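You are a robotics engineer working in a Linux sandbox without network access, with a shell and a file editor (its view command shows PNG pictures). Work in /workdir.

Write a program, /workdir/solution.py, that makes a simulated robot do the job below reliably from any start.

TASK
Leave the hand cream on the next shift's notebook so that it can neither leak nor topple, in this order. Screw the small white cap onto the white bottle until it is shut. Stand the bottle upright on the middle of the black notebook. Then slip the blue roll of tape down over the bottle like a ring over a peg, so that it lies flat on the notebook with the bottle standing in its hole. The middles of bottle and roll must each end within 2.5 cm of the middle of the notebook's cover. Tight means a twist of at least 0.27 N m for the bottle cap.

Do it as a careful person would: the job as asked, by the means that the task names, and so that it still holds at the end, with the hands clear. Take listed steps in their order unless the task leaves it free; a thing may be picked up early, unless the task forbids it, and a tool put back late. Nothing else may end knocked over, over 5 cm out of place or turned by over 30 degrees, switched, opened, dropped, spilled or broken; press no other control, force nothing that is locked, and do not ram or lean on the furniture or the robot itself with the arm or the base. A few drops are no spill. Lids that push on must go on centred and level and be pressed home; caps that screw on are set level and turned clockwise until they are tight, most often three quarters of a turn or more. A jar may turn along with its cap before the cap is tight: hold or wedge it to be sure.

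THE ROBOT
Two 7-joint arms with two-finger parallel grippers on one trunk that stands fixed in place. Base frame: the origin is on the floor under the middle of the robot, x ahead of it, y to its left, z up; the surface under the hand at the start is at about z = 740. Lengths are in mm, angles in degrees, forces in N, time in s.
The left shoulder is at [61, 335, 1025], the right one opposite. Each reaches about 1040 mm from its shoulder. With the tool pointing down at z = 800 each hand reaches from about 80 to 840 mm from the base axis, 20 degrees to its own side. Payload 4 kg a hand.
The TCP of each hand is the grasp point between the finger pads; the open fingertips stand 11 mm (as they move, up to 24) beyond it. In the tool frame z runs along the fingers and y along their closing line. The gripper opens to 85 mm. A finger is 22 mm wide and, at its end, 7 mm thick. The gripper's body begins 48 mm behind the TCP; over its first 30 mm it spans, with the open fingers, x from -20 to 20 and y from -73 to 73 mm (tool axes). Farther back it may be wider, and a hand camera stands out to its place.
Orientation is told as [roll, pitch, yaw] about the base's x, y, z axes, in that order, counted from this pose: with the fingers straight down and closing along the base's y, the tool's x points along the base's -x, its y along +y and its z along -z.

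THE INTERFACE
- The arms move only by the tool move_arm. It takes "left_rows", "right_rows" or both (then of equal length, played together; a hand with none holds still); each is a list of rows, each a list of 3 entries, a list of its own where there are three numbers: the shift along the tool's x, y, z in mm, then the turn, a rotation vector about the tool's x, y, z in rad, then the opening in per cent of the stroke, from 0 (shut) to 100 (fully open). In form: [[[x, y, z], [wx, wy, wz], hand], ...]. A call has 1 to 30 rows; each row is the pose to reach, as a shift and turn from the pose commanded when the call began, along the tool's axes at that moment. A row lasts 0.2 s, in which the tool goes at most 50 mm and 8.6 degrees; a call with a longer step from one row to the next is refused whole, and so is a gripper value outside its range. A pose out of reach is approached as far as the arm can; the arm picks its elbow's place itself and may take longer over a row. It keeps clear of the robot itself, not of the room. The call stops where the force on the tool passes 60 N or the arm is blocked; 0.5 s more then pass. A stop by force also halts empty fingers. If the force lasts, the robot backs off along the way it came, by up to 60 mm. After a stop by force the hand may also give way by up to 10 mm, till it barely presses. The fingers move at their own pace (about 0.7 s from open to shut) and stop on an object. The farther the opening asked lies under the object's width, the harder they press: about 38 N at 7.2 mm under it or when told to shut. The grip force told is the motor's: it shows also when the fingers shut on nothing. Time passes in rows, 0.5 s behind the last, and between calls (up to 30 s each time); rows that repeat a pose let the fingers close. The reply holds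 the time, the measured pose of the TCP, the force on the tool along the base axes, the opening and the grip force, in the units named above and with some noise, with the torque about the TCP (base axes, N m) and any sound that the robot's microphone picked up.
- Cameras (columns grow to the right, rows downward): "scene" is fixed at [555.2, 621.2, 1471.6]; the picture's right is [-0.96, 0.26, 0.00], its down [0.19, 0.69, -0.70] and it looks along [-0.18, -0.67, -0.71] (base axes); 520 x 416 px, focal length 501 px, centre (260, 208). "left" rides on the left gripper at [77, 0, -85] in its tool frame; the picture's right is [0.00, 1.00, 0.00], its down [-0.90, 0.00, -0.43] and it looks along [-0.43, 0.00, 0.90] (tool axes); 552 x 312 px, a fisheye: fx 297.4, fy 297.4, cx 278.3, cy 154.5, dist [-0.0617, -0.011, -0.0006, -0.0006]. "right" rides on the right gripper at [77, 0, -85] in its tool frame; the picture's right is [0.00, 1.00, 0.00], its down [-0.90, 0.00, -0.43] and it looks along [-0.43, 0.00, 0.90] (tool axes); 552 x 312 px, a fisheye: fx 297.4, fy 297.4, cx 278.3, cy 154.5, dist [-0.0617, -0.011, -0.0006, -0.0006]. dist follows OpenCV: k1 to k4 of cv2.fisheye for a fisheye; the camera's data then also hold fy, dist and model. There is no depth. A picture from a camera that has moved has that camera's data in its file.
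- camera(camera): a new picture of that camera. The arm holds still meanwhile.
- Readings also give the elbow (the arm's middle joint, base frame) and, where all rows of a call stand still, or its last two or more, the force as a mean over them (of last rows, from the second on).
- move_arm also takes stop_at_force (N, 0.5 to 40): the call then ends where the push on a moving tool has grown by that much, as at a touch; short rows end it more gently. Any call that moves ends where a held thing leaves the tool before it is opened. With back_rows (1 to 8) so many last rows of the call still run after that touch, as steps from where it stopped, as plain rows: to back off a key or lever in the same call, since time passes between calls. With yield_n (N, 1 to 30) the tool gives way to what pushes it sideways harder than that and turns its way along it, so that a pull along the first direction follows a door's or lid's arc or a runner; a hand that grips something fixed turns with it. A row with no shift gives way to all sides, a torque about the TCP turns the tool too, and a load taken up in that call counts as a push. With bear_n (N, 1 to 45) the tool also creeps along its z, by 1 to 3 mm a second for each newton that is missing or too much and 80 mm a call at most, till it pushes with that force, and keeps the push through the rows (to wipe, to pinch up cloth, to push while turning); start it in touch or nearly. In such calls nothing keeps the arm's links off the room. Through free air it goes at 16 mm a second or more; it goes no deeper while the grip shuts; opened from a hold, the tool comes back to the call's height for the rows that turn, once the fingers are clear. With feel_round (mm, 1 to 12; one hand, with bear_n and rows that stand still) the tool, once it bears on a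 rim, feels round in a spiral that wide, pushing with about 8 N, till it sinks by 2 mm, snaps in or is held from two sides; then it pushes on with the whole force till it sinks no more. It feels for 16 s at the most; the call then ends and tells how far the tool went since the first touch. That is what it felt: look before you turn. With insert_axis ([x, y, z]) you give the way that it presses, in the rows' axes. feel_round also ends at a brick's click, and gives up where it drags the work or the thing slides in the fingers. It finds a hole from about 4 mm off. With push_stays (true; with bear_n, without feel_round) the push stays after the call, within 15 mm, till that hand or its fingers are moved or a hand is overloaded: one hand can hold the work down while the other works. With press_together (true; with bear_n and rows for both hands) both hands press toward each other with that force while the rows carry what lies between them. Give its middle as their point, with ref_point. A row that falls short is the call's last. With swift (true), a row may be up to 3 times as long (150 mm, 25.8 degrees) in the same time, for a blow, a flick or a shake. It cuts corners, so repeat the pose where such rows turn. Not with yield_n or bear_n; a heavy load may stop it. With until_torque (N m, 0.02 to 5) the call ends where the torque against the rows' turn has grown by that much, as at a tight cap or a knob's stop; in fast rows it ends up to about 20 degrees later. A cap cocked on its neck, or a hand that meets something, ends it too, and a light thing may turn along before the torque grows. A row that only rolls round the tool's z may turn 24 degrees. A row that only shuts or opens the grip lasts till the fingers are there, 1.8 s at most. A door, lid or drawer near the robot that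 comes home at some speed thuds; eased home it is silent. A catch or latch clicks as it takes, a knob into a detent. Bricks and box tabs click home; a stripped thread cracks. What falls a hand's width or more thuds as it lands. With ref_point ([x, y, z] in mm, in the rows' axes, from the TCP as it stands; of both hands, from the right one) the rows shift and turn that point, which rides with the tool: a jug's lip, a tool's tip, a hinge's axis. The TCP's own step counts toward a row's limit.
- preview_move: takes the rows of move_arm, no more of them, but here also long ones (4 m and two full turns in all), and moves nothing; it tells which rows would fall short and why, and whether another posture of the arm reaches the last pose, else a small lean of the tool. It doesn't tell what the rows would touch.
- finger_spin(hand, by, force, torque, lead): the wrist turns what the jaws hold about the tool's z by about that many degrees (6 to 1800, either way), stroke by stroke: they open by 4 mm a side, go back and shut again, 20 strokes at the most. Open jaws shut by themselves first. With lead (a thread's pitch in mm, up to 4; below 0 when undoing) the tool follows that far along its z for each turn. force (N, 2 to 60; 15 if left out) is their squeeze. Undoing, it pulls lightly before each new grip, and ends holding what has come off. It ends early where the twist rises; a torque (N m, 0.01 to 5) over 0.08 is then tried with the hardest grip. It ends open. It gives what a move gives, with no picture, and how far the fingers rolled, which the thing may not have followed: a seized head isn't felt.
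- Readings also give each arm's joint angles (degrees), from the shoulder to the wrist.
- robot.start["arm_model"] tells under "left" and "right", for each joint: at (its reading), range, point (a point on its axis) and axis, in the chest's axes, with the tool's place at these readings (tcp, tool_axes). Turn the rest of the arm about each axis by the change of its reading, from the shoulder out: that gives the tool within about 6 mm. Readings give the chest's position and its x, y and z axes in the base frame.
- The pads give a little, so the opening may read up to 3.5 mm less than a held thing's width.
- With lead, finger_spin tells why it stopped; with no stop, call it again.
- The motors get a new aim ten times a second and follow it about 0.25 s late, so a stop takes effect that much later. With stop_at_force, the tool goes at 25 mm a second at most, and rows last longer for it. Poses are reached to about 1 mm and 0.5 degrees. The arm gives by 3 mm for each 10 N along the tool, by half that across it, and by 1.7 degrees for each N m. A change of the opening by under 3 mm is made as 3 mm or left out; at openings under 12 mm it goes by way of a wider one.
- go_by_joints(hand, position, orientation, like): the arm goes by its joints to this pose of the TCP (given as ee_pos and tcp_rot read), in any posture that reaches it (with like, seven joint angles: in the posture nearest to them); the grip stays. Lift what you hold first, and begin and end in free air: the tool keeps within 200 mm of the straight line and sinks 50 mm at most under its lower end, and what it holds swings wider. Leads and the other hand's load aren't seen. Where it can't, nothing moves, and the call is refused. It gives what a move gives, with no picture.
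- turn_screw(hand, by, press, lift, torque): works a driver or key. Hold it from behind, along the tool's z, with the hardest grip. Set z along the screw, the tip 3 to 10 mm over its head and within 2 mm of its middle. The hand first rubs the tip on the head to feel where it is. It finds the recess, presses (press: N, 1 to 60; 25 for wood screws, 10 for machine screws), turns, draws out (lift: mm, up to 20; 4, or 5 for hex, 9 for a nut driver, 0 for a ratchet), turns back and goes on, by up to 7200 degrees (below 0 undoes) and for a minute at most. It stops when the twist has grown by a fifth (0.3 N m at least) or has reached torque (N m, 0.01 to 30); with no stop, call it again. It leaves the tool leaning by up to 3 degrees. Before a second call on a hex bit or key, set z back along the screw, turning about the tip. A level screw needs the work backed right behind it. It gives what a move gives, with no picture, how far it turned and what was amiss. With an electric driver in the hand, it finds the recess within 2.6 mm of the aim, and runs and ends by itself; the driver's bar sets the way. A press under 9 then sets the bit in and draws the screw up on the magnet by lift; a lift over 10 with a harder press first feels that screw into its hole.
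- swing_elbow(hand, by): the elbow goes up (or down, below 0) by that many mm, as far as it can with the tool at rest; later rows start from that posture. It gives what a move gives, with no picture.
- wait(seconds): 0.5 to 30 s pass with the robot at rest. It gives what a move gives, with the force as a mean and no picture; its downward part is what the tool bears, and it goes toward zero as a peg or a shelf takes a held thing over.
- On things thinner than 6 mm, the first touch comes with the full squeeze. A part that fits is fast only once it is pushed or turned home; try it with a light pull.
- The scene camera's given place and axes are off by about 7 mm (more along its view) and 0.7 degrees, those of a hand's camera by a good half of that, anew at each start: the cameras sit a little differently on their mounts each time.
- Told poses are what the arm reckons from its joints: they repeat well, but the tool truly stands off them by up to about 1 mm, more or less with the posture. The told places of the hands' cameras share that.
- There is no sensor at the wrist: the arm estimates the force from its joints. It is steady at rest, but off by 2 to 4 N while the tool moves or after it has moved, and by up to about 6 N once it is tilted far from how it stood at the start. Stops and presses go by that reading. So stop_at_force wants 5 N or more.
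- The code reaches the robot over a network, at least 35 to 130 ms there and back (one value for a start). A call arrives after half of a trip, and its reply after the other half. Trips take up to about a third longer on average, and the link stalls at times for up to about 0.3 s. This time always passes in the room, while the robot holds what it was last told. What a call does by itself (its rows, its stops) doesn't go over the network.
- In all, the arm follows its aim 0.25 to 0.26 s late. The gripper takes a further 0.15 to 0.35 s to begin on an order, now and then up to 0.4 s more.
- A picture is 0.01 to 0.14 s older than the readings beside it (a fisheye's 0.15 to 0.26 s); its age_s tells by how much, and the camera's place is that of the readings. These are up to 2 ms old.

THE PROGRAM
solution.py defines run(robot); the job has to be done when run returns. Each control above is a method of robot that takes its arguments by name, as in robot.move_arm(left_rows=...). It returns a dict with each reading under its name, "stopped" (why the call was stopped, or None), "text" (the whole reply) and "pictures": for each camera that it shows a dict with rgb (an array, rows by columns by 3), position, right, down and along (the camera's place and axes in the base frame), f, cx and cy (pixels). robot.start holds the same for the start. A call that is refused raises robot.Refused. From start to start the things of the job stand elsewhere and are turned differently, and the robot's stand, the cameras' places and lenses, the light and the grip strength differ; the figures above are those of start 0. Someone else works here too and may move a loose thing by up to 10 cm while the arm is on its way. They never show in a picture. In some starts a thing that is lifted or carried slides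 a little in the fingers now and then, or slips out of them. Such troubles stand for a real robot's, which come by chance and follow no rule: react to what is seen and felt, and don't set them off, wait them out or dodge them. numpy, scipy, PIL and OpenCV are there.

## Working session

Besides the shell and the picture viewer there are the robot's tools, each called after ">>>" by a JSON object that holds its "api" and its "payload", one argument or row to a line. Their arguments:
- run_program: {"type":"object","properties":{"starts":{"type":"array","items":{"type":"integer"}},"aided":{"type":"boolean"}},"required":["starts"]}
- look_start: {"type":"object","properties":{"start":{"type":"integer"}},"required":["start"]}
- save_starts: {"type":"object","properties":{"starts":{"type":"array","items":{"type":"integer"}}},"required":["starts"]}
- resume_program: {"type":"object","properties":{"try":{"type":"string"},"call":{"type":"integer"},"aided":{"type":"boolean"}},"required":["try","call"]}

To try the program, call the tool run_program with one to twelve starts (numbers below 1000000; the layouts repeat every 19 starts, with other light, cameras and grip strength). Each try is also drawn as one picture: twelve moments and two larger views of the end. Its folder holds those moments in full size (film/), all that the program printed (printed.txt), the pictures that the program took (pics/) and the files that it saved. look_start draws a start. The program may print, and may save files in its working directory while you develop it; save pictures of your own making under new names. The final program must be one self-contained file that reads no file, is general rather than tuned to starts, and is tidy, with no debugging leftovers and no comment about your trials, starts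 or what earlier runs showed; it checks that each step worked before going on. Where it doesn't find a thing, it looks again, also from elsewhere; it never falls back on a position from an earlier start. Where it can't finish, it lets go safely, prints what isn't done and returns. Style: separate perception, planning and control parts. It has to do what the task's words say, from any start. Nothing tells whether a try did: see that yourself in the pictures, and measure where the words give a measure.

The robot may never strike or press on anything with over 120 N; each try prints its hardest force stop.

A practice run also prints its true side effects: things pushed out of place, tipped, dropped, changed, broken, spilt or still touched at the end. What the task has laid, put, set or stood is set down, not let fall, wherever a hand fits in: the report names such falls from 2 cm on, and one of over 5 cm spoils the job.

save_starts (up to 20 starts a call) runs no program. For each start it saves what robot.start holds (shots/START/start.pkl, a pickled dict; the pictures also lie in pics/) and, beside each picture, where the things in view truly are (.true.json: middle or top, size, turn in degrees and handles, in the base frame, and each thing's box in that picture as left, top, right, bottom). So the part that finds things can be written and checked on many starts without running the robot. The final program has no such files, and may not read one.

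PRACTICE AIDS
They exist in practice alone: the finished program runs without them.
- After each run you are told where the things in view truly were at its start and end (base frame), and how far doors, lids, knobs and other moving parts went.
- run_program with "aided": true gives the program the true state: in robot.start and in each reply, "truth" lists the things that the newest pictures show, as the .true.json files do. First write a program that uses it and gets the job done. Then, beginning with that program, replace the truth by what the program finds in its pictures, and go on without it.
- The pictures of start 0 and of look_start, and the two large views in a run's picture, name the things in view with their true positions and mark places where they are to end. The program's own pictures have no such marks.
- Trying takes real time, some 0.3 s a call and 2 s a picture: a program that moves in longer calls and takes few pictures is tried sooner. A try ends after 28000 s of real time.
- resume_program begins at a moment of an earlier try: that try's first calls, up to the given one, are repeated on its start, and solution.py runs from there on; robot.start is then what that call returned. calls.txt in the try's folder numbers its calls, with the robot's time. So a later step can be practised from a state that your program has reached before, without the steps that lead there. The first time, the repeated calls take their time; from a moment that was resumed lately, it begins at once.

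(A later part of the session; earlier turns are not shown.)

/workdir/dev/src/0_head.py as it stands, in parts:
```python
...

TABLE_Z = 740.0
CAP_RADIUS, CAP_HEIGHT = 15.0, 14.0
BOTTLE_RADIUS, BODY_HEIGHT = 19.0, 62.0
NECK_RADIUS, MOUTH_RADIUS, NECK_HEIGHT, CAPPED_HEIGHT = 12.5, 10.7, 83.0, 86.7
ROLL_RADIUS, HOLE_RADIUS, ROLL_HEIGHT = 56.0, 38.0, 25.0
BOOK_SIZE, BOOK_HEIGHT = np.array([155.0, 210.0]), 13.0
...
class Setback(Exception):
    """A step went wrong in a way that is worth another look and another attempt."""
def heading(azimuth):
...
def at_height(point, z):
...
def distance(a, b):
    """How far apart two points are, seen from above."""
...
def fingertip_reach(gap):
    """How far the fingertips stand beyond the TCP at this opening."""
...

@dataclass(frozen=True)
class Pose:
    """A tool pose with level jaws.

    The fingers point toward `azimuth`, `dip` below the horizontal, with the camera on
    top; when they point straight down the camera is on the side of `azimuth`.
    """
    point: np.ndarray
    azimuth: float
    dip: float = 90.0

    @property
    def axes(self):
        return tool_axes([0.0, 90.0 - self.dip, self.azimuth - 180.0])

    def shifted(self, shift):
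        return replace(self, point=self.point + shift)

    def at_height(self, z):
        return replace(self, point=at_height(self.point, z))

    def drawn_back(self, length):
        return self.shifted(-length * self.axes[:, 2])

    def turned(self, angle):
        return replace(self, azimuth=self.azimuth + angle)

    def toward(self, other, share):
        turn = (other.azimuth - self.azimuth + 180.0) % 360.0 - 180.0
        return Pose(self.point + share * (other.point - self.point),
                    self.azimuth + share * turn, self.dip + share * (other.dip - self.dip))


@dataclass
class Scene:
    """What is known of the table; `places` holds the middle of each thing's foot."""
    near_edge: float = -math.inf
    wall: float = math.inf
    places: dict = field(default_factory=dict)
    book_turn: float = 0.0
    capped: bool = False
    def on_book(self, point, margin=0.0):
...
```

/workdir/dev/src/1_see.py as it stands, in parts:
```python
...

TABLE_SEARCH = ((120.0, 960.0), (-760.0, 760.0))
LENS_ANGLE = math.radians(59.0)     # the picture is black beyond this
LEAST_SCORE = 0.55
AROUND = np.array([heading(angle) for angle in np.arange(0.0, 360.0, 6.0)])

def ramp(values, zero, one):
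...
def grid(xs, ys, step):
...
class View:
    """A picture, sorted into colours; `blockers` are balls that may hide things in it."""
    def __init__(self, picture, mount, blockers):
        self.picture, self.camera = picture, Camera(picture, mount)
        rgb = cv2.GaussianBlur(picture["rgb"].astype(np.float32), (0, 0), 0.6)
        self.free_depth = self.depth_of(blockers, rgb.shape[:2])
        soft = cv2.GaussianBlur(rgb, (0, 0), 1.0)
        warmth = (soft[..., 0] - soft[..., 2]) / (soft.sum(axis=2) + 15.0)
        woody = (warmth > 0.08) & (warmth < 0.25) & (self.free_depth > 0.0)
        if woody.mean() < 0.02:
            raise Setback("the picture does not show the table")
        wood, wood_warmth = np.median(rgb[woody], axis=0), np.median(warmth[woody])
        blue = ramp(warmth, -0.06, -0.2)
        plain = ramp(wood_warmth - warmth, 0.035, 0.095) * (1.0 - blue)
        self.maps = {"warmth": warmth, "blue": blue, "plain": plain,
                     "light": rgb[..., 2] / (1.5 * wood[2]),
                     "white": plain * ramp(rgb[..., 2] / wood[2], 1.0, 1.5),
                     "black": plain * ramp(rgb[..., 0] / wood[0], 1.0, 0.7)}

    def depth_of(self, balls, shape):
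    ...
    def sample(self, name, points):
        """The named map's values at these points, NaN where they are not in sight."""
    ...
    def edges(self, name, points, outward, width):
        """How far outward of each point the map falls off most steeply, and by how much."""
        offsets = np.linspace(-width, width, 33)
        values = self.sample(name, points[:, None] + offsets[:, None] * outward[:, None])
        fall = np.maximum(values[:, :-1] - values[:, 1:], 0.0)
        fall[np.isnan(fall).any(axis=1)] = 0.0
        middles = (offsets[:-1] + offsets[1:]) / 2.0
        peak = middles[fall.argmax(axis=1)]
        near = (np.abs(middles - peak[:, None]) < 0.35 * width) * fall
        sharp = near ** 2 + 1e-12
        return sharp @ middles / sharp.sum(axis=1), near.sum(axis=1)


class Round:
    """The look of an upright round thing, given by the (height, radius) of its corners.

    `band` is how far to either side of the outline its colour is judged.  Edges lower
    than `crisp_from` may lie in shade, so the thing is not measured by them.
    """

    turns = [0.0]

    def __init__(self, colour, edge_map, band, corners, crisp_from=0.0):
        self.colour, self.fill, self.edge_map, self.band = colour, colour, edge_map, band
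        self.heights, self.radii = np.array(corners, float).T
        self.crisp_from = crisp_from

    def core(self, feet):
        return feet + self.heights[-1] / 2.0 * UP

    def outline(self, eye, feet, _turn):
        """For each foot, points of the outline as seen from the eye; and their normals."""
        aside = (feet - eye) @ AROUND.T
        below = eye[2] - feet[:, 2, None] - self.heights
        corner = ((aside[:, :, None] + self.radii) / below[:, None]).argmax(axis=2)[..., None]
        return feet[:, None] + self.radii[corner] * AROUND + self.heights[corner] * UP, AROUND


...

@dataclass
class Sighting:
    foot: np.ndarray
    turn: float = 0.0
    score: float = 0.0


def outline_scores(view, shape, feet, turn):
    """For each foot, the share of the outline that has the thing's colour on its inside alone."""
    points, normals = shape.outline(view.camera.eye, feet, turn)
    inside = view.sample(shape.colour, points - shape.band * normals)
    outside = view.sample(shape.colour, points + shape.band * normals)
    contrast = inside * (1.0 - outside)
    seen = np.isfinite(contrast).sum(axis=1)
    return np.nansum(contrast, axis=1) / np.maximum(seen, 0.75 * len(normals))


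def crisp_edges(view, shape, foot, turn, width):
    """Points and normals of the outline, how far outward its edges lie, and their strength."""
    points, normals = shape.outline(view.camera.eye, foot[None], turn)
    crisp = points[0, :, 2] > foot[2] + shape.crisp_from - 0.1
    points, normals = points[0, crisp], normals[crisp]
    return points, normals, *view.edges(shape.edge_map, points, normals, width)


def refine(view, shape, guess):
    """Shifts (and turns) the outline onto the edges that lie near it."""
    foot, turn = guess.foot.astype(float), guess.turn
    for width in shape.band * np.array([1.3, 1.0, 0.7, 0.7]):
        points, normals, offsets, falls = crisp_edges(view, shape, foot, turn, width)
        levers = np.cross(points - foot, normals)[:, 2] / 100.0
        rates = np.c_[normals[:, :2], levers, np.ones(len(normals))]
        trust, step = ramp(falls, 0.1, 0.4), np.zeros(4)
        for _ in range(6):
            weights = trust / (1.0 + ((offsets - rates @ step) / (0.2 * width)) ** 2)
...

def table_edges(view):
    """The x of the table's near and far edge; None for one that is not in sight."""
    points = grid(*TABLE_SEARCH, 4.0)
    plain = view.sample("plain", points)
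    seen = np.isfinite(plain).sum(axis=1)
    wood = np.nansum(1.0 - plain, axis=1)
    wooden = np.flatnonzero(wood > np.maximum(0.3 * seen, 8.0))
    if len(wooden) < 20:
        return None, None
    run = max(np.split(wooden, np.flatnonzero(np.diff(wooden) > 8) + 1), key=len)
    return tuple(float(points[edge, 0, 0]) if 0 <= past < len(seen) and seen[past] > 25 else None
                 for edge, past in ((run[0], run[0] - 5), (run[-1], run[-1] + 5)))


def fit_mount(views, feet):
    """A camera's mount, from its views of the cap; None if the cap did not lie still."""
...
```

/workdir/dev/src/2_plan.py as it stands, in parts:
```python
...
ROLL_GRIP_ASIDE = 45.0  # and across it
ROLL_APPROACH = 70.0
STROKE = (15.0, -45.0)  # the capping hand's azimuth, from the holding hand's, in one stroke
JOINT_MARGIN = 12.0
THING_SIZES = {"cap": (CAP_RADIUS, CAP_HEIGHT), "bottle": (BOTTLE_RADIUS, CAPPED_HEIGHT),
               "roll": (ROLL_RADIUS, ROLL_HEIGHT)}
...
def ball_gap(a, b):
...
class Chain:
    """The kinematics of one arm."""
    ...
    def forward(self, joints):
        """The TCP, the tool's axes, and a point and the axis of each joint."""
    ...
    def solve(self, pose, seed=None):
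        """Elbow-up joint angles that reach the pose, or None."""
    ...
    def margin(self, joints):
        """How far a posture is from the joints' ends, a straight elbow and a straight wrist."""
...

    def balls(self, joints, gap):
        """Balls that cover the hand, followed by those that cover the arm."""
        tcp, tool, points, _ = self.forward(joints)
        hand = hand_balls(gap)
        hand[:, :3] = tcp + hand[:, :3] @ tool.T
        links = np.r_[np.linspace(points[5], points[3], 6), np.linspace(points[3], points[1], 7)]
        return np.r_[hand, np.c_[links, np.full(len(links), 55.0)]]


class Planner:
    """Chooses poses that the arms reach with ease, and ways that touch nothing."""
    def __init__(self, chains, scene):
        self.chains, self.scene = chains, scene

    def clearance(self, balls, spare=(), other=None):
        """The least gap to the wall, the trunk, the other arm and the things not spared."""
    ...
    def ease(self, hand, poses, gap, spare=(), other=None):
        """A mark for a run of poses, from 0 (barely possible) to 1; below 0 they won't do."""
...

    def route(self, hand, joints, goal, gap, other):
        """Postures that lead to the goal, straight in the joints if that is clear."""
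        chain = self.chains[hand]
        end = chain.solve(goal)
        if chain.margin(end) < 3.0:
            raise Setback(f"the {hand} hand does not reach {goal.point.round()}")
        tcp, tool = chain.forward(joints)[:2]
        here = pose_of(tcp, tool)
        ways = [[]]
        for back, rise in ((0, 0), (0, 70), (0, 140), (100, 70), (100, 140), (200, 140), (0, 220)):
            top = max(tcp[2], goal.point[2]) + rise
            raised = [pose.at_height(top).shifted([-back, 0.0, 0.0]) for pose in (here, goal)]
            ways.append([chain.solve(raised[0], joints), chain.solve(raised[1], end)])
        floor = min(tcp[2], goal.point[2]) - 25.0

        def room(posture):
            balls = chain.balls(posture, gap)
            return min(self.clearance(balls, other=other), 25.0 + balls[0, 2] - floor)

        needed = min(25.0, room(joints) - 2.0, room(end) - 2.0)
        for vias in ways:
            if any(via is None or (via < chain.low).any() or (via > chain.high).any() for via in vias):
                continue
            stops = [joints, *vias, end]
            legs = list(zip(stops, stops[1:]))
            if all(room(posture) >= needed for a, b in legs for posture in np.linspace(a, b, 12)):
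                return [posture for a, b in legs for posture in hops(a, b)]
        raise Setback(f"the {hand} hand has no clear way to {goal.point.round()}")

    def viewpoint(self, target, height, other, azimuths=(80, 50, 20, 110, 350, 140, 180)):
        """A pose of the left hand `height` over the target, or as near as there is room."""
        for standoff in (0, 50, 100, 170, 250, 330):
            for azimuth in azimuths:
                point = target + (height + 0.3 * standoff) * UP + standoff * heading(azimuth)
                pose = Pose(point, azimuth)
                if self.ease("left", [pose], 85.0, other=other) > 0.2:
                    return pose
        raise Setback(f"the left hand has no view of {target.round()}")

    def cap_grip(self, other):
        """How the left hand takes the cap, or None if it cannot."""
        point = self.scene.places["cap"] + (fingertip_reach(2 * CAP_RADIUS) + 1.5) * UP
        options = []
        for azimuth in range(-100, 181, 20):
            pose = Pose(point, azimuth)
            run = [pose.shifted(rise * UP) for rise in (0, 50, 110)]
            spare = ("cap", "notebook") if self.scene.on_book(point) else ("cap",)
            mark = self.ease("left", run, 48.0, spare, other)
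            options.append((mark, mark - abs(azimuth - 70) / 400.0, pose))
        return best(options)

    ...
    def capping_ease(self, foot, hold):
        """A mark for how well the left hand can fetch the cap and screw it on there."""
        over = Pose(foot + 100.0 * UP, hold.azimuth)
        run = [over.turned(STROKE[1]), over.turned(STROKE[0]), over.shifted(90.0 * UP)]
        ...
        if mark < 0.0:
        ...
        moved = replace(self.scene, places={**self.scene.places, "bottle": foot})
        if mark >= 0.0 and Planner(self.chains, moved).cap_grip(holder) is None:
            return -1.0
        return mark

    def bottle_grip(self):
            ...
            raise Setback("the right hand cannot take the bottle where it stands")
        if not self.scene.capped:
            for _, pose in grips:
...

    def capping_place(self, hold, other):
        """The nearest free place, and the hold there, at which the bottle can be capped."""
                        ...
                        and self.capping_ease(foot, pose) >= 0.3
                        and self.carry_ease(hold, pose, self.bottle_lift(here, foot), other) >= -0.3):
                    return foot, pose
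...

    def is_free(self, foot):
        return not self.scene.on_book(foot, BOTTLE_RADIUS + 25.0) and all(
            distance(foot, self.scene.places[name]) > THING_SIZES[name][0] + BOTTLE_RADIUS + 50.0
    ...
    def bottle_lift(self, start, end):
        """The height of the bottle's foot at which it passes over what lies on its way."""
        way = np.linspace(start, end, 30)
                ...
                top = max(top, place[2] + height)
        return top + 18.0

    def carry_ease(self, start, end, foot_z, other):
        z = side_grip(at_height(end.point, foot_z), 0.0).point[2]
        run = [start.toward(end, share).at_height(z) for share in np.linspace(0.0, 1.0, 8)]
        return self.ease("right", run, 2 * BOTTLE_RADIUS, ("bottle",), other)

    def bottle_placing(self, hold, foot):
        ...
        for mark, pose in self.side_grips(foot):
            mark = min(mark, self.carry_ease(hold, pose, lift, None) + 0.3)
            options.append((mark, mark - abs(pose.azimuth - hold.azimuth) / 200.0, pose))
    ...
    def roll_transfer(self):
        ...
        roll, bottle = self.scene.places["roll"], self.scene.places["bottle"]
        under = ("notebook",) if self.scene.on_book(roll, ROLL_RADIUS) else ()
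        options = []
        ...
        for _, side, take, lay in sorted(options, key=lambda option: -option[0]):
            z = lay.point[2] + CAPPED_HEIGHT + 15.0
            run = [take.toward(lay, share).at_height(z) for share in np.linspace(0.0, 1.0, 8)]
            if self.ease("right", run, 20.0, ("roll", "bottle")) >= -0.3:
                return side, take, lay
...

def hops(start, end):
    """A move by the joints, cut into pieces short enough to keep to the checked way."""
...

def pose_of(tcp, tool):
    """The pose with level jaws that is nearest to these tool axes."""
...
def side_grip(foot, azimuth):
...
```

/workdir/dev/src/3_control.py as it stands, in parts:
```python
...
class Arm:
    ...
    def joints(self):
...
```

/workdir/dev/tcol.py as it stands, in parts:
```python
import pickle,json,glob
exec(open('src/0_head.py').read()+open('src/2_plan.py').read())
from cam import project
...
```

```bash
cd /workdir/dev; python - <<'EOF'
import re
# ---------------- head
s=open('src/0_head.py').read()
i=s.index('@dataclass\nclass Scene')
s=s[:i]+'''@dataclass
class Scene:
    """What is known of the table; `places` holds the middle of each thing's foot."""
    near_edge: float = SEARCH_X[0]
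    wall: float = SEARCH_X[1]
    places: dict = field(default_factory=dict)
    book_turn: float = 0.0
    cap_on: bool = False
    cap_tight: bool = False

    def beyond_book(self, points):
        """How far each point lies outside the notebook's outline, seen from above."""
        if "notebook" not in self.places:
            return np.full(points.shape[:-1], math.inf)
        sides = np.array([heading(self.book_turn)[:2], heading(self.book_turn + 90.0)[:2]])
        over = np.abs((points[..., :2] - self.places["notebook"][:2]) @ sides.T) - BOOK_SIZE / 2
        return np.linalg.norm(np.maximum(over, 0.0), axis=-1) + np.minimum(over.max(axis=-1), 0.0)

    def surface(self, points):
        """The height of the table or the notebook under each point."""
        return TABLE_Z + BOOK_HEIGHT * (self.beyond_book(points) <= 0.0)

    def apart(self, one, other):
        if one not in self.places or other not in self.places:
            return math.inf
        return distance(self.places[one], self.places[other])

    def bottle_placed(self):
        return self.apart("bottle", "notebook") <= BOTTLE_TOLERANCE

    def roll_placed(self):
        return (self.apart("roll", "notebook") <= ROLL_TOLERANCE
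                and self.apart("roll", "bottle") <= HOLE_RADIUS - BOTTLE_RADIUS + 4.0)
'''
s=s.replace('''TABLE_Z = 740.0
''','''TABLE_Z = 740.0
SEARCH_X, SEARCH_Y = (120.0, 960.0), (-760.0, 760.0)
''').replace('''
UP = np''','''BOTTLE_TOLERANCE, ROLL_TOLERANCE = 14.0, 21.0   # from the notebook's middle, as measured

UP = np''')
open('src/0_head.py','w').write(s)

# ---------------- see
s=open('src/1_see.py').read()
s=s.replace('TABLE_SEARCH = ((120.0, 960.0), (-760.0, 760.0))\n','').replace('LEAST_SCORE = 0.55\n','')
s=s.replace('grid(*TABLE_SEARCH, 4.0)','grid(SEARCH_X, SEARCH_Y, 4.0)')
s=s.replace('''        self.maps = {"warmth": warmth, "blue": blue, "plain": plain,
                     "light": rgb[..., 2] / (1.5 * wood[2]),
                     "white": plain * ramp(rgb[..., 2] / wood[2], 1.0, 1.5),
                     "black": plain * ramp(rgb[..., 0] / wood[0], 1.0, 0.7)}
''','''        reds, blues = rgb[..., 0] / wood[0], rgb[..., 2] / wood[2]
        self.maps = {"blue": blue, "plain": plain,
                     "white": plain * ramp(blues, 0.85, 1.3), "light": blues / 1.5,
                     "black": plain * ramp(reds, 1.0, 0.7), "dark": 2.0 * ramp(reds, 1.0, 0.0)}
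''')
i,j=s.index('class Round:'),s.index('def table_edges')
s=s[:i]+'''@dataclass(frozen=True)
class Shape:
    """How a thing looks; `corners` are the (height, radius) of an upright round one.

    Its `colour` is judged `band` to either side of its outline, and must match by
    `least_score`.  It is measured by the edges of `edge_map` from the height `crisp_from`
    up, as lower ones may lie in shade.
    """
    colour: str
    edge_map: str
    band: float
    least_score: float
    corners: tuple = ()
    crisp_from: float = 0.0
    turns = (0.0,)

    def core(self, feet):
        """For each foot, points that must show the thing's colour."""
        return feet[:, None] + np.array([0.25, 0.5])[:, None] * self.corners[-1][0] * UP

    def outline(self, eye, feet, _turn):
        """For each foot, points of the outline as seen from the eye; and their normals."""
        heights, radii = np.array(self.corners).T
        aside = (feet - eye) @ AROUND.T
        below = eye[2] - feet[:, 2, None] - heights
        corner = ((aside[:, :, None] + radii) / below[:, None]).argmax(axis=2)[..., None]
        return feet[:, None] + radii[corner] * AROUND + heights[corner] * UP, AROUND


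class Mouth(Shape):
    """The open bottle from close by, where the dark hole within its rim counts too."""

    def outline(self, eye, feet, turn):
        points, normals = super().outline(eye, feet, turn)
        rim = feet[:, None] + MOUTH_RADIUS * AROUND + NECK_HEIGHT * UP
        return np.concatenate([points, rim], axis=1), np.r_[normals, -AROUND]


class Ring(Shape):
    def core(self, feet):
        return feet[:, None] + (ROLL_RADIUS - 7.0) * AROUND[::5] + ROLL_HEIGHT * UP


class Cover(Shape):
    turns = tuple(np.arange(0.0, 180.0, 6.0))

    def core(self, feet):
        return feet[:, None] + 0.42 * BOOK_SIZE[0] * AROUND[::5] + BOOK_HEIGHT * UP

    def outline(self, _eye, feet, turn):
        points, normals = [], []
        for side in range(4):
            out, along = heading(turn + 90.0 * side), heading(turn + 90.0 * side + 90.0)
            depth, length = np.roll(BOOK_SIZE, side) / 2.0
            points += [depth * out + share * length * along for share in np.linspace(-0.85, 0.85, 12)]
            normals += [out] * 12
        return feet[:, None] + np.array(points) + BOOK_HEIGHT * UP, np.array(normals)


BODY = ((1.5, BOTTLE_RADIUS), (BODY_HEIGHT, BOTTLE_RADIUS))
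OPEN_BOTTLE = (*BODY, (NECK_HEIGHT, NECK_RADIUS))
SHAPES = {
    "cap": Shape("white", "light", 5.0, 0.85, ((0.0, CAP_RADIUS), (CAP_HEIGHT, CAP_RADIUS)), CAP_HEIGHT),
    "bottle": Shape("white", "light", 5.0, 0.6, OPEN_BOTTLE),
    "mouth": Mouth("white", "light", 2.0, 0.0, OPEN_BOTTLE, NECK_HEIGHT),
    "capped bottle": Shape("white", "light", 5.0, 0.6, (*BODY, (CAPPED_HEIGHT, CAP_RADIUS))),
    "roll": Ring("blue", "blue", 7.0, 0.65, ((0.0, ROLL_RADIUS), (ROLL_HEIGHT, ROLL_RADIUS))),
    "notebook": Cover("black", "dark", 14.0, 0.7),
}


@dataclass
class Sighting:
    foot: np.ndarray
    turn: float
    score: float    # the share of the outline that has the thing's colour on its inside alone
    support: float  # the share of its crisp part that lies on an edge


def outline_scores(view, shape, feet, turn, least_seen=0.75):
    points, normals = shape.outline(view.camera.eye, feet, turn)
    inside = view.sample(shape.colour, points - shape.band * normals)
    outside = view.sample(shape.colour, points + shape.band * normals)
    contrast = inside * (1.0 - outside)
    seen = np.isfinite(contrast).sum(axis=1)
    return np.nansum(contrast, axis=1) / np.maximum(seen, least_seen * len(normals))


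def crisp_edges(view, shape, foot, turn, width):
    """Points and normals of the outline, how far outward its edges lie, and their strength."""
    points, normals = shape.outline(view.camera.eye, foot[None], turn)
    crisp = points[0, :, 2] > foot[2] + shape.crisp_from - 0.1
    points, normals = points[0, crisp], normals[crisp]
    return points, normals, *view.edges(shape.edge_map, points, normals, width)


def refine(view, shape, foot, turn=0.0, least_seen=0.75):
    """Shifts and turns the outline onto the edges that lie near it."""
    foot = np.array(foot, float)
    for width in shape.band * np.array([1.3, 1.0, 0.7, 0.7]):
        points, normals, offsets, falls = crisp_edges(view, shape, foot, turn, width)
        levers = np.cross(points - foot, normals)[:, 2] / 100.0
        rates = np.c_[normals[:, :2], levers, np.ones(len(normals))]
        trust, step = ramp(falls, 0.08, 0.3), np.zeros(4)
        for _ in range(6):
            weights = trust / (1.0 + ((offsets - rates @ step) / (0.2 * width)) ** 2)
            weighted = rates.T * weights
            step = np.linalg.solve(weighted @ rates + np.diag([0.1, 0.1, 0.1, 4.0]), weighted @ offsets)
        foot[:2] += step[:2]
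        turn += math.degrees(step[2] / 100.0)
    score = outline_scores(view, shape, foot[None], turn, least_seen)[0]
    return Sighting(foot, turn, float(score), float(weights.mean()))


def shape_of(name, scene):
    return SHAPES["capped bottle" if name == "bottle" and scene.cap_on else name]


def find(view, name, scene):
    """Where on the table the thing is, or None if the view does not show it."""
    shape = shape_of(name, scene)
    feet = grid((scene.near_edge, scene.wall), SEARCH_Y, 0.7 * shape.band).reshape(-1, 3)
    if name != "notebook":
        feet[:, 2] = scene.surface(feet)
    filled = view.sample(shape.colour, shape.core(feet))
    seen = np.maximum(np.isfinite(filled).sum(axis=1), 0.6 * filled.shape[1])
    feet = feet[np.nansum(filled, axis=1) > 0.45 * seen]
    if len(feet) == 0:
        return None
    scores = np.array([outline_scores(view, shape, feet, turn) for turn in shape.turns])
    turn, place = np.unravel_index(scores.argmax(), scores.shape)
    sighting = refine(view, shape, feet[place], shape.turns[turn])
    return sighting if sighting.score >= shape.least_score else None


def has_stayed(view, name, scene, tolerance):
    """Whether the thing, of which a hand may hide much, is still where the scene has it."""
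    place, turn = scene.places[name], scene.book_turn if name == "notebook" else 0.0
    sighting = refine(view, shape_of(name, scene), place, turn, least_seen=0.4)
    return sighting.score >= 0.5 and distance(sighting.foot, place) <= tolerance


def track(view, name, foot, reach):
    """The exact foot of a thing that is within `reach` of this one, or None."""
    shape = SHAPES[name]
    shifts = np.linspace(-reach, reach, 2 * math.ceil(reach / shape.band / 1.5) + 1)
    sighting = max((refine(view, shape, foot + [x, y, 0.0]) for x in shifts for y in shifts),
                   key=lambda sighting: sighting.support)
    if DEBUG: print('track', name, (sighting.foot - foot).round(1), round(sighting.support, 2))
    return sighting.foot if sighting.support >= 0.3 and distance(sighting.foot, foot) <= 1.5 * reach else None


'''+s[j:]
open('src/1_see.py','w').write(s)
EOF
cat > tsee.py <<'EOF'
import pickle,json,glob,time,sys
DEBUG=False
exec(open('src/0_head.py').read()+open('src/1_see.py').read()+open('src/2_plan.py').read())
np.set_printoptions(precision=1,suppress=True,linewidth=200)
runs=['006_start17','007_start1','007_start6','007_start7','007_start11','007_start18']
st=pickle.load(open('../shots/0/start.pkl','rb'))
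CH={h:Chain(st['arm_model'][h],np.array(st['chest position'])) for h in('left','right')}
def blockers(r): return np.concatenate([CH[h].balls(np.array(r[h+'_joint angles']),r[h+'_finger_gap']) for h in CH])
def mkview(s,mount=np.zeros(6)): return View(s['pic'],mount,blockers(s['read']))
def load(r): return pickle.load(open(f'../runs/{r}/shots.pkl','rb'))
def true_scene(T):
    return Scene(185,835,{n:at_height(t['centre'],t['foot_top_z'][0]) for n,t in T.items()},T['notebook']['yaw'],T['cap']['centre'][2]>800)
if __name__=='__main__':
  R={}
  for r in runs:
    S=load(r); cal=[s for s in S if s['tag']=='calib']; vs=[mkview(s) for s in cal]
    m=fit_mount(vs,[find(v,'cap',Scene()).foot for v in vs])
    for s in S:
        v=mkview(s,m if s['hand']=='left' else np.zeros(6)); T=s['truth']; sc=true_scene(T); tag=s['tag']
        def rec(k,x): R.setdefault(k,[]).append(x)
        for n in ('cap','bottle','notebook','roll'):
            if n=='cap' and sc.cap_on or s['hand']=='right' and n!='roll' or tag in('cap_over','roll_over','roll_low'): continue
            f=find(v,n,sc)
            if f:
                e=distance(f.foot,T[n]['centre']); rec('find '+n,e)
                if e>9 and tag not in('carry_l','roll_over_l'): print(r,tag,n,round(e),round(f.score,2))
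        if tag in('bottle_pre','bottle_near','bottle_held','roll_over_l'): rec('stay bottle '+tag,refine(v,shape_of('bottle',sc),sc.places['bottle'],0,.4).score)
        if tag in('carry_l','roll_over_l'): rec('stay book '+tag,refine(v,SHAPES['notebook'],sc.places['notebook'],sc.book_turn,.4).score)
        for t,n,k,reach in(('mouth','mouth','bottle',6),('cap_held','cap','cap',6),('cap_over','cap','cap',6),('capped_top','cap','cap',6),('roll_held','roll','roll',14),('roll_over','roll','roll',14)):
            if tag==t:
                DEBUG=True; print(r[4:],t,end=' '); track(v,n,sc.places[k],reach); DEBUG=False
  for k,x in R.items(): print(k,len(x),np.round(np.percentile(x,[0,50,90,100]),2).tolist() if len(x)>12 else np.round(x,2).tolist())
EOF
python tsee.py 2>&1 | sort -k2,2 -s | cut -c1-150
```

```text
                    ^^^^^^^^^^^^^^^^^^^^^^^^^^
  File "/workdir/dev/tsee.py", line 17, in <module>
AttributeError: 'NoneType' object has no attribute 'foot'
Traceback (most recent call last):
start17 cap_held track cap [-0.4 -0.2  0. ] 0.24
start1 cap_held track cap [-1.2 -1.1  0. ] 0.3
start6 cap_held track cap [ 0.6 -0.6  0. ] 0.32
start7 cap_held track cap [-1.1  0.5  0. ] 0.32
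start17 cap_over track cap [ 0.2 -0.7  0. ] 0.32
start1 cap_over track cap [-0.2 -0.8  0. ] 0.3
start6 cap_over track cap [ 1.8 -0.6  0. ] 0.29
start7 cap_over track cap [ 0.1 -0.3  0. ] 0.29
start17 capped_top track cap [-0.2  0.8  0. ] 0.97
start1 capped_top track cap [-0.9 -0.2  0. ] 0.94
start6 capped_top track cap [0.9 0.1 0. ] 0.9
start7 capped_top track cap [-0.2 -0.2  0. ] 0.98
    m=fit_mount(vs,[find(v,'cap',Scene()).foot for v in vs])
start17 mouth track mouth [0.5 0.4 0. ] 0.73
start1 mouth track mouth [-0.4 -0.7  0. ] 0.71
start6 mouth track mouth [ 0.7 -0.4  0. ] 0.71
start7 mouth track mouth [-0.9  0.3  0. ] 0.69
start17 roll_held track roll [0.2 2.9 0. ] 0.56
start1 roll_held track roll [2.3 0.6 0. ] 0.45
start6 roll_held track roll [ 0.9 -0.4  0. ] 0.58
start17 roll_over track roll [2.9 6.6 0. ] 0.55
start1 roll_over track roll [2.  0.5 0. ] 0.45
start6 roll_over track roll [ 1.1 -0.6  0. ] 0.57
```

```bash
cd /workdir/dev; python - <<'EOF'
s=open('src/1_see.py').read()
s=s.replace('''                     "white": plain * ramp(blues, 0.85, 1.3), "light": blues / 1.5,
''','''                     "white": plain * ramp(blues, 1.2, 1.7), "light": blues / 1.5,
                     "pale": plain * ramp(blues, 0.85, 1.3),
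''')
s=s.replace('"bottle": Shape("white"','"bottle": Shape("pale"').replace('Mouth("white"','Mouth("pale"').replace('"capped bottle": Shape("white"','"capped bottle": Shape("pale"')
s=s.replace('''        """How far outward of each point the map falls off most steeply, and by how much."""
        offsets = np.linspace(-width, width, 33)
        values = self.sample(name, points[:, None] + offsets[:, None] * outward[:, None])
        fall = np.maximum(values[:, :-1] - values[:, 1:], 0.0)
        fall[np.isnan(fall).any(axis=1)] = 0.0
''','''        """How far outward of each point the map falls off most steeply, and by how much."""
        offsets = np.linspace(-width, width, 33)
        values = self.sample(name, points[:, None] + offsets[:, None] * outward[:, None])
        fall = np.maximum(values[:, :-1] - values[:, 1:], 0.0)
''')
s=s.replace('''    """Points and normals of the outline, how far outward its edges lie, and their strength."""
    points, normals = shape.outline(view.camera.eye, foot[None], turn)
    crisp = points[0, :, 2] > foot[2] + shape.crisp_from - 0.1
    points, normals = points[0, crisp], normals[crisp]
    return points, normals, *view.edges(shape.edge_map, points, normals, width)
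''','''    """Points and normals of the outline, how far outward its edges lie, and their strength."""
    (points,), normals = shape.outline(view.camera.eye, foot[None], turn)
    offsets, falls = view.edges(shape.edge_map, points, normals, width)
    crisp = np.isfinite(falls) & (points[:, 2] > foot[2] + shape.crisp_from - 0.1)
    return points[crisp], normals[crisp], offsets[crisp], falls[crisp]
''')
s=s.replace('float(weights.mean()))','float(weights.sum() / max(len(weights), 12)))').replace('sighting.support >= 0.3','sighting.support >= 0.5')
open('src/1_see.py','w').write(s)

# ---------------- plan
s=open('src/2_plan.py').read()
i,j=s.index('    def route('),s.index('    def cap_grip(')
s=s[:i]+'''    def route(self, hand, joints, goal, gap, other):
        """Postures that lead to the goal, keeping off everything and high over the table."""
        chain = self.chains[hand]
        end = chain.solve(goal)
        if chain.margin(end) < 3.0:
            raise Setback(f"the {hand} hand does not reach {goal.point.round()}")

        def room(posture):
            balls = chain.balls(posture, gap)
            lowest = (balls[:, 2] - balls[:, 3]).min()
            return np.array([self.clearance(balls, other=other), lowest - TRAVEL_FLOOR])

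        ends = [(posture, room(posture) - 3.0) for posture in (joints, end)]

        def clear(posture):
            needed = np.minimum(*(had + [0.3 * np.abs(posture - at)[:6].max(), 0.0] for at, had in ends))
            return (room(posture) >= np.minimum(needed, TRAVEL_ROOM)).all()

        for vias in self.detours(chain, joints, end):
            legs = list(zip([joints, *vias], [*vias, end]))
            if all(map(clear, vias)) and all(clear(posture) for leg in legs for posture in pieces(*leg, 5.0)):
                return [posture for leg in legs for posture in pieces(*leg, 35.0)]
        raise Setback(f"the {hand} hand has no clear way to {goal.point.round()}")

    def detours(self, chain, start, end):
        """Postures to go by: none, then ones above the ends, then ever farther random ones."""
        yield []
        poses = [pose_of(*chain.forward(posture)[:2]) for posture in (start, end)]
        for back, rise in ((0, 0), (0, 70), (0, 140), (100, 70), (100, 140)):
            top = max(pose.point[2] for pose in poses) + rise
            vias = [chain.solve(pose.at_height(top).shifted([-back, 0.0, 0.0]), seed)
                    for pose, seed in zip(poses, (start, end))]
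            if all(chain.allows(via) for via in vias):
                yield vias
        for spread in np.linspace(4.0, 36.0, 900):
            shares = np.sort(self.random.uniform(0.0, 1.0, self.random.integers(1, 3)))
            vias = [start + share * (end - start) + self.random.normal(0.0, spread, 7) for share in shares]
            if all(chain.allows(via) for via in vias):
                yield vias

    def stations(self):
        """(hand, pose) for each look that a search of the table takes, the best ones first."""
        x = self.scene.wall - 340.0
        for y, azimuth in ((-350, 90), (-520, 90), (-430, 130), (-400, 40), (-180, 90)):
            yield "right", Pose(np.array([x, y, 1000.0]), azimuth, 55.0)
        for y, azimuth in ((330, 80), (90, 60), (520, 90), (200, 110), (-40, 90), (200, 20), (330, 350)):
            yield "left", Pose(np.array([x, y, 1040.0]), azimuth)

    def viewpoints(self, target, height, other):
        """Poses from which the left camera, `height` over the target, has a free view of it."""
        for lean in (20.0, 35.0, 50.0):
            for azimuth in (80, 50, 110, 20, 140, 350):
                eye = target + height * (UP + math.tan(math.radians(lean)) * heading(azimuth))
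                camera = Pose(eye, azimuth, 70.0 + lean)
                pose = camera.shifted(-camera.axes @ CAMERA_PLACE)
                sight = np.c_[np.linspace(eye, target, 12)[:-3], np.full(9, 10.0)]
                if ball_gap(sight, other) > 0.0 and self.ease("left", [pose], 85.0, other=other) > 0.4:
                    yield pose

    def mount_views(self, other):
        """Poses of the left hand over the cap, turned so as to show up its camera's mount."""
        poses = []
        for azimuth, aside in ((80, 0.0), (350, -30.0), (260, 35.0)):
            options = [Pose(self.scene.places["cap"] + rise * UP + aside * heading(azimuth + 90), azimuth + turn)
                       for rise in (110.0, 170.0) for turn in (0, 30, -30)]
            poses += [pose for pose in options if self.ease("left", [pose], 85.0, other=other) > 0.3][:1]
        return poses

    def sweep(self, poses, gap):
        """Balls that cover the right arm in each of these poses."""
        chain = self.chains["right"]
        postures = [chain.solve(pose) for pose in poses]
        return np.concatenate([chain.balls(joints, gap) for joints in postures if joints is not None])

'''+s[j:]
s=s.replace('''        self.chains, self.scene = chains, scene
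''','''        self.chains, self.scene = chains, scene
        self.random = np.random.default_rng(0)
''')
s=s.replace('''    def balls(self, joints, gap):''','''    def allows(self, joints):
        return (joints is not None and 15.0 < joints[3] < 135.0
                and np.minimum(joints - self.low, self.high - joints).min() > 5.0)

    def balls(self, joints, gap):''')
i,j=s.index('def hops('),s.index('def pose_of(')
s=s[:i]+'''def pieces(start, end, step):
    """A move by the joints, cut up so that no joint but the last turns by more than `step`."""
    turns = np.abs(end - start)
    count = math.ceil(max(turns[:6].max(), turns[6] / 3.5) / step)
    return np.linspace(start, end, count + 1)[1:] if turns.max() > 0.2 else []


'''+s[j:]
s=s.replace('''JOINT_MARGIN = 12.0
''','''CAP_GRIP_HEIGHT = 26.2  # the fingertips stay just above the cap's lower edge
JOINT_MARGIN = 12.0
TRAVEL_FLOOR, TRAVEL_ROOM = TABLE_Z + 100.0, 25.0
CAMERA_PLACE = np.array([77.0, 0.0, -85.0])
''')
s=s.replace('''point = self.scene.places["cap"] + (fingertip_reach(2 * CAP_RADIUS) + 1.5) * UP''','''point = self.scene.places["cap"] + CAP_GRIP_HEIGHT * UP''')
s=s.replace('if self.scene.on_book(point) else','if self.scene.beyond_book(point) <= 0.0 else')
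s=s.replace('if not self.scene.capped:','if not self.scene.cap_tight:')
s=s.replace('return not self.scene.on_book(foot, BOTTLE_RADIUS + 25.0) and all(','return self.scene.beyond_book(foot) > BOTTLE_RADIUS + 25.0 and all(')
s=s.replace('if self.scene.on_book(roll, ROLL_RADIUS) else','if self.scene.beyond_book(roll) <= ROLL_RADIUS else')
s=s.replace('''        if mark >= 0.0 and Planner(self.chains, moved).cap_grip(holder) is None:
''','''        if mark >= 0.0 and "cap" in moved.places and Planner(self.chains, moved).cap_grip(holder) is None:
''')
s=s.replace('''    def capping_place(self, hold, other):''','''    def capping_place(self, hold):''').replace('self.bottle_lift(here, foot), other) >= -0.3','self.bottle_lift(here, foot)) >= -0.3')
s=s.replace('''    def carry_ease(self, start, end, foot_z, other):
        z = side_grip(at_height(end.point, foot_z), 0.0).point[2]
        run = [start.toward(end, share).at_height(z) for share in np.linspace(0.0, 1.0, 8)]
        return self.ease("right", run, 2 * BOTTLE_RADIUS, ("bottle",), other)
''','''    def carry_ease(self, start, end, z):
        return self.ease("right", level_run(start, end, z), 2 * BOTTLE_RADIUS, ("bottle",))
''')
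s=s.replace('''        """The height of the bottle's foot at which it passes over what lies on its way."""''','''        """The height of the TCP at which the bottle passes over what lies on its way."""''')
s=s.replace('''        return top + 18.0
''','''        return side_grip(at_height(end, top + 18.0), 0.0).point[2]
''').replace('self.carry_ease(hold, pose, lift, None)','self.carry_ease(hold, pose, lift)')
s=s.replace('''            z = lay.point[2] + CAPPED_HEIGHT + 15.0
            run = [take.toward(lay, share).at_height(z) for share in np.linspace(0.0, 1.0, 8)]
''','''            run = level_run(take, lay, lay.point[2] + ROLL_LIFT)
''')
s=s.replace('''ROLL_APPROACH = 70.0
''','''ROLL_APPROACH = 70.0
ROLL_LIFT = CAPPED_HEIGHT + 22.0
ROLL_OFF_CENTRE = 7.0   # toward the finger in its hole, which so keeps off the bottle
''')
s=s.replace('''def pose_of(tcp, tool):''','''def level_run(start, end, z):
    return [start.toward(end, share).at_height(z) for share in np.linspace(0.0, 1.0, 8)]


def pose_of(tcp, tool):''')
open('src/2_plan.py','w').write(s)
EOF
python tsee.py 2>&1 | sort -k2,2 -s | cut -c1-150 | awk '/track/{a[$2]=a[$2] " " $NF; next}{print} END{for(k in a)print k,a[k]}'
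```

```text
                    ^^^^^^^^^^^^^^^^^^^^^^^^^^
  File "/workdir/dev/tsee.py", line 17, in <module>
AttributeError: 'NoneType' object has no attribute 'foot'
Traceback (most recent call last):
006_start17 bottle_held cap 166 0.85
    m=fit_mount(vs,[find(v,'cap',Scene()).foot for v in vs])
roll_over  0.83 0.76 0.93
cap_held  0.67 0.83 0.88 0.91
roll_held  0.91 0.74 0.94
mouth  0.73 0.71 0.72 0.69
cap_over  0.91 0.83 0.83 0.81
capped_top  0.97 0.94 0.9 0.98
```

```bash
cd /workdir/dev; cat > tcap.py <<'EOF'
exec(open('tsee.py').read().split("if __name__")[0])
SHAPES['cap']=replace(SHAPES['cap'],least_score=0.3); G=[];B=[]
for r in runs:
    for s in load(r):
        if s['hand']!='left' or s['truth']['cap']['centre'][2]>760 or s['tag']=='cap_held': continue
        v=mkview(s); f=find(v,'cap',true_scene(s['truth']))
        if f: (G if distance(f.foot,s['truth']['cap']['centre'])<15 else B).append((round(f.score,2),round(f.support,2),r[9:],s['tag']))
print('good',len(G),sorted(G)[:14]); print(sorted(G,key=lambda g:g[1])[:8]); print('bad',sorted(B)[::-1][:12])
EOF
python tcap.py
```

```text
good 57 [(0.59, 0.86, '7', 'bottle_held'), (0.59, 0.86, '7', 'bottle_near'), (0.59, 0.86, '7', 'bottle_pre'), (0.63, 0.96, '7', 'bottle_top'), (0.73, 0.92, '11', 'calib'), (0.74, 0.93, '11', 'calib'), (0.81, 0.92, '11', 'mouth'), (0.83, 0.86, '1', 'bottle_pre'), (0.83, 0.89, '1', 'bottle_top'), (0.84, 0.71, '1', 'carry_l'), (0.85, 0.87, '1', 'bottle_near'), (0.86, 0.87, '1', 'bottle_held'), (0.86, 0.96, '18', 'calib'), (0.88, 0.97, '7', 'calib')]
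[(0.84, 0.71, '1', 'carry_l'), (1.0, 0.79, '18', 'carry_l'), (1.0, 0.85, '6', 'survey_l'), (1.0, 0.85, '18', 'survey_l'), (0.83, 0.86, '1', 'bottle_pre'), (0.59, 0.86, '7', 'bottle_pre'), (0.59, 0.86, '7', 'bottle_near'), (0.59, 0.86, '7', 'bottle_held')]
bad [(0.76, 0.33, '11', 'bottle_held'), (0.74, 0.27, '6', 'bottle_held'), (0.72, 0.25, '17', 'bottle_held'), (0.71, 0.32, '18', 'bottle_held'), (0.68, 0.29, '7', 'mouth'), (0.66, 0.23, '17', 'bottle_near'), (0.64, 0.23, '17', 'bottle_pre'), (0.63, 0.27, '18', 'bottle_pre'), (0.63, 0.23, '18', 'bottle_near'), (0.58, 0.29, '6', 'bottle_near'), (0.58, 0.28, '6', 'bottle_pre'), (0.57, 0.26, '17', 'bottle_top')]
```

```bash
cd /workdir/dev; python - <<'EOF'
s=open('src/1_see.py').read()
s=s.replace('''    Its `colour` is judged `band` to either side of its outline, and must match by
    `least_score`.  It is measured by the edges of `edge_map` from the height `crisp_from`
    up, as lower ones may lie in shade.''','''    Its `colour` is judged `band` to either side of its outline.  It is measured by the
    edges of `edge_map` from the height `crisp_from` up, as lower ones may lie in shade.''')
s=s.replace('    least_score: float\n','')
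for a in ('5.0, 0.85,','5.0, 0.6,','2.0, 0.0,','7.0, 0.65,'): s=s.replace(a,a.split(',')[0]+',')
s=s.replace('14.0, 0.7)','14.0)')
s=s.replace('return sighting if sighting.score >= shape.least_score else None','return sighting if sighting.score >= LEAST_SCORE and sighting.support >= LEAST_SUPPORT else None')
s=s.replace('sighting.support >= 0.5 and distance(sighting.foot, foot) <= 1.5 * reach else None','found else None').replace("    return sighting.foot if found","    found = sighting.support >= LEAST_SUPPORT and distance(sighting.foot, foot) <= 1.5 * reach\n    return sighting.foot if found")
s=s.replace('AROUND = np','LEAST_SCORE, LEAST_SUPPORT = 0.62, 0.45\nAROUND = np')
open('src/1_see.py','w').write(s)
s=open('tsee.py').read()
s=s.replace("rec('find '+n,e)","rec('find '+n,e); rec('supp '+n,f.support); rec('score '+n,f.score)")
open('tsee.py','w').write(s)
EOF
sed -i 's/LEAST_SCORE, LEAST_SUPPORT = 0.62, 0.45/LEAST_SCORE, LEAST_SUPPORT = 0.62, 0.45/' src/1_see.py
python tsee.py 2>&1 | sort -k2,2 -s | cut -c1-150 | awk '/track/{a[$2]=a[$2] " " $NF; next}{print} END{for(k in a)print k,a[k]}'
```

```text
stay book carry_l 8 [1.0, 0.0, 0.07, 0.93, 0.87, 0.91, 0.8, 0.96]
stay book roll_over_l 5 [1.0, 0.07, 0.94, 0.88, 0.87]
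find bottle 60 [0.27, 1.2, 2.79, 17.91]
supp bottle 60 [0.45, 0.86, 0.93, 0.95]
score bottle 60 [0.63, 0.83, 0.98, 1.0]
stay bottle bottle_pre 6 [0.94, 0.99, 0.96, 0.65, 0.84, 0.93]
stay bottle bottle_near 6 [0.95, 0.99, 0.96, 0.64, 0.83, 0.94]
stay bottle bottle_held 6 [0.78, 0.82, 0.78, 0.46, 0.71, 0.69]
stay bottle roll_over_l 5 [0.0, 0.33, 0.94, 0.92, 0.61]
find cap 57 [0.23, 1.07, 2.12, 3.35]
supp cap 57 [0.47, 0.97, 0.99, 0.99]
score cap 57 [0.64, 1.0, 1.0, 1.0]
find notebook 46 [0.71, 3.11, 6.04, 8.08]
supp notebook 46 [0.57, 0.72, 0.87, 0.9]
score notebook 46 [0.62, 0.89, 1.0, 1.0]
find roll 35 [0.38, 3.1, 4.61, 5.9]
supp roll 35 [0.46, 0.89, 0.96, 0.98]
score roll 35 [0.69, 0.91, 1.0, 1.0]
roll_over  0.83 0.76 0.93 0.76 0.97
cap_held  0.67 0.83 0.88 0.91 0.91 0.82
roll_held  0.91 0.74 0.94 0.97 0.98
mouth  0.73 0.71 0.72 0.69 0.74 0.68
cap_over  0.91 0.83 0.83 0.81 0.83 0.83
capped_top  0.97 0.94 0.9 0.98 0.99 0.85
```

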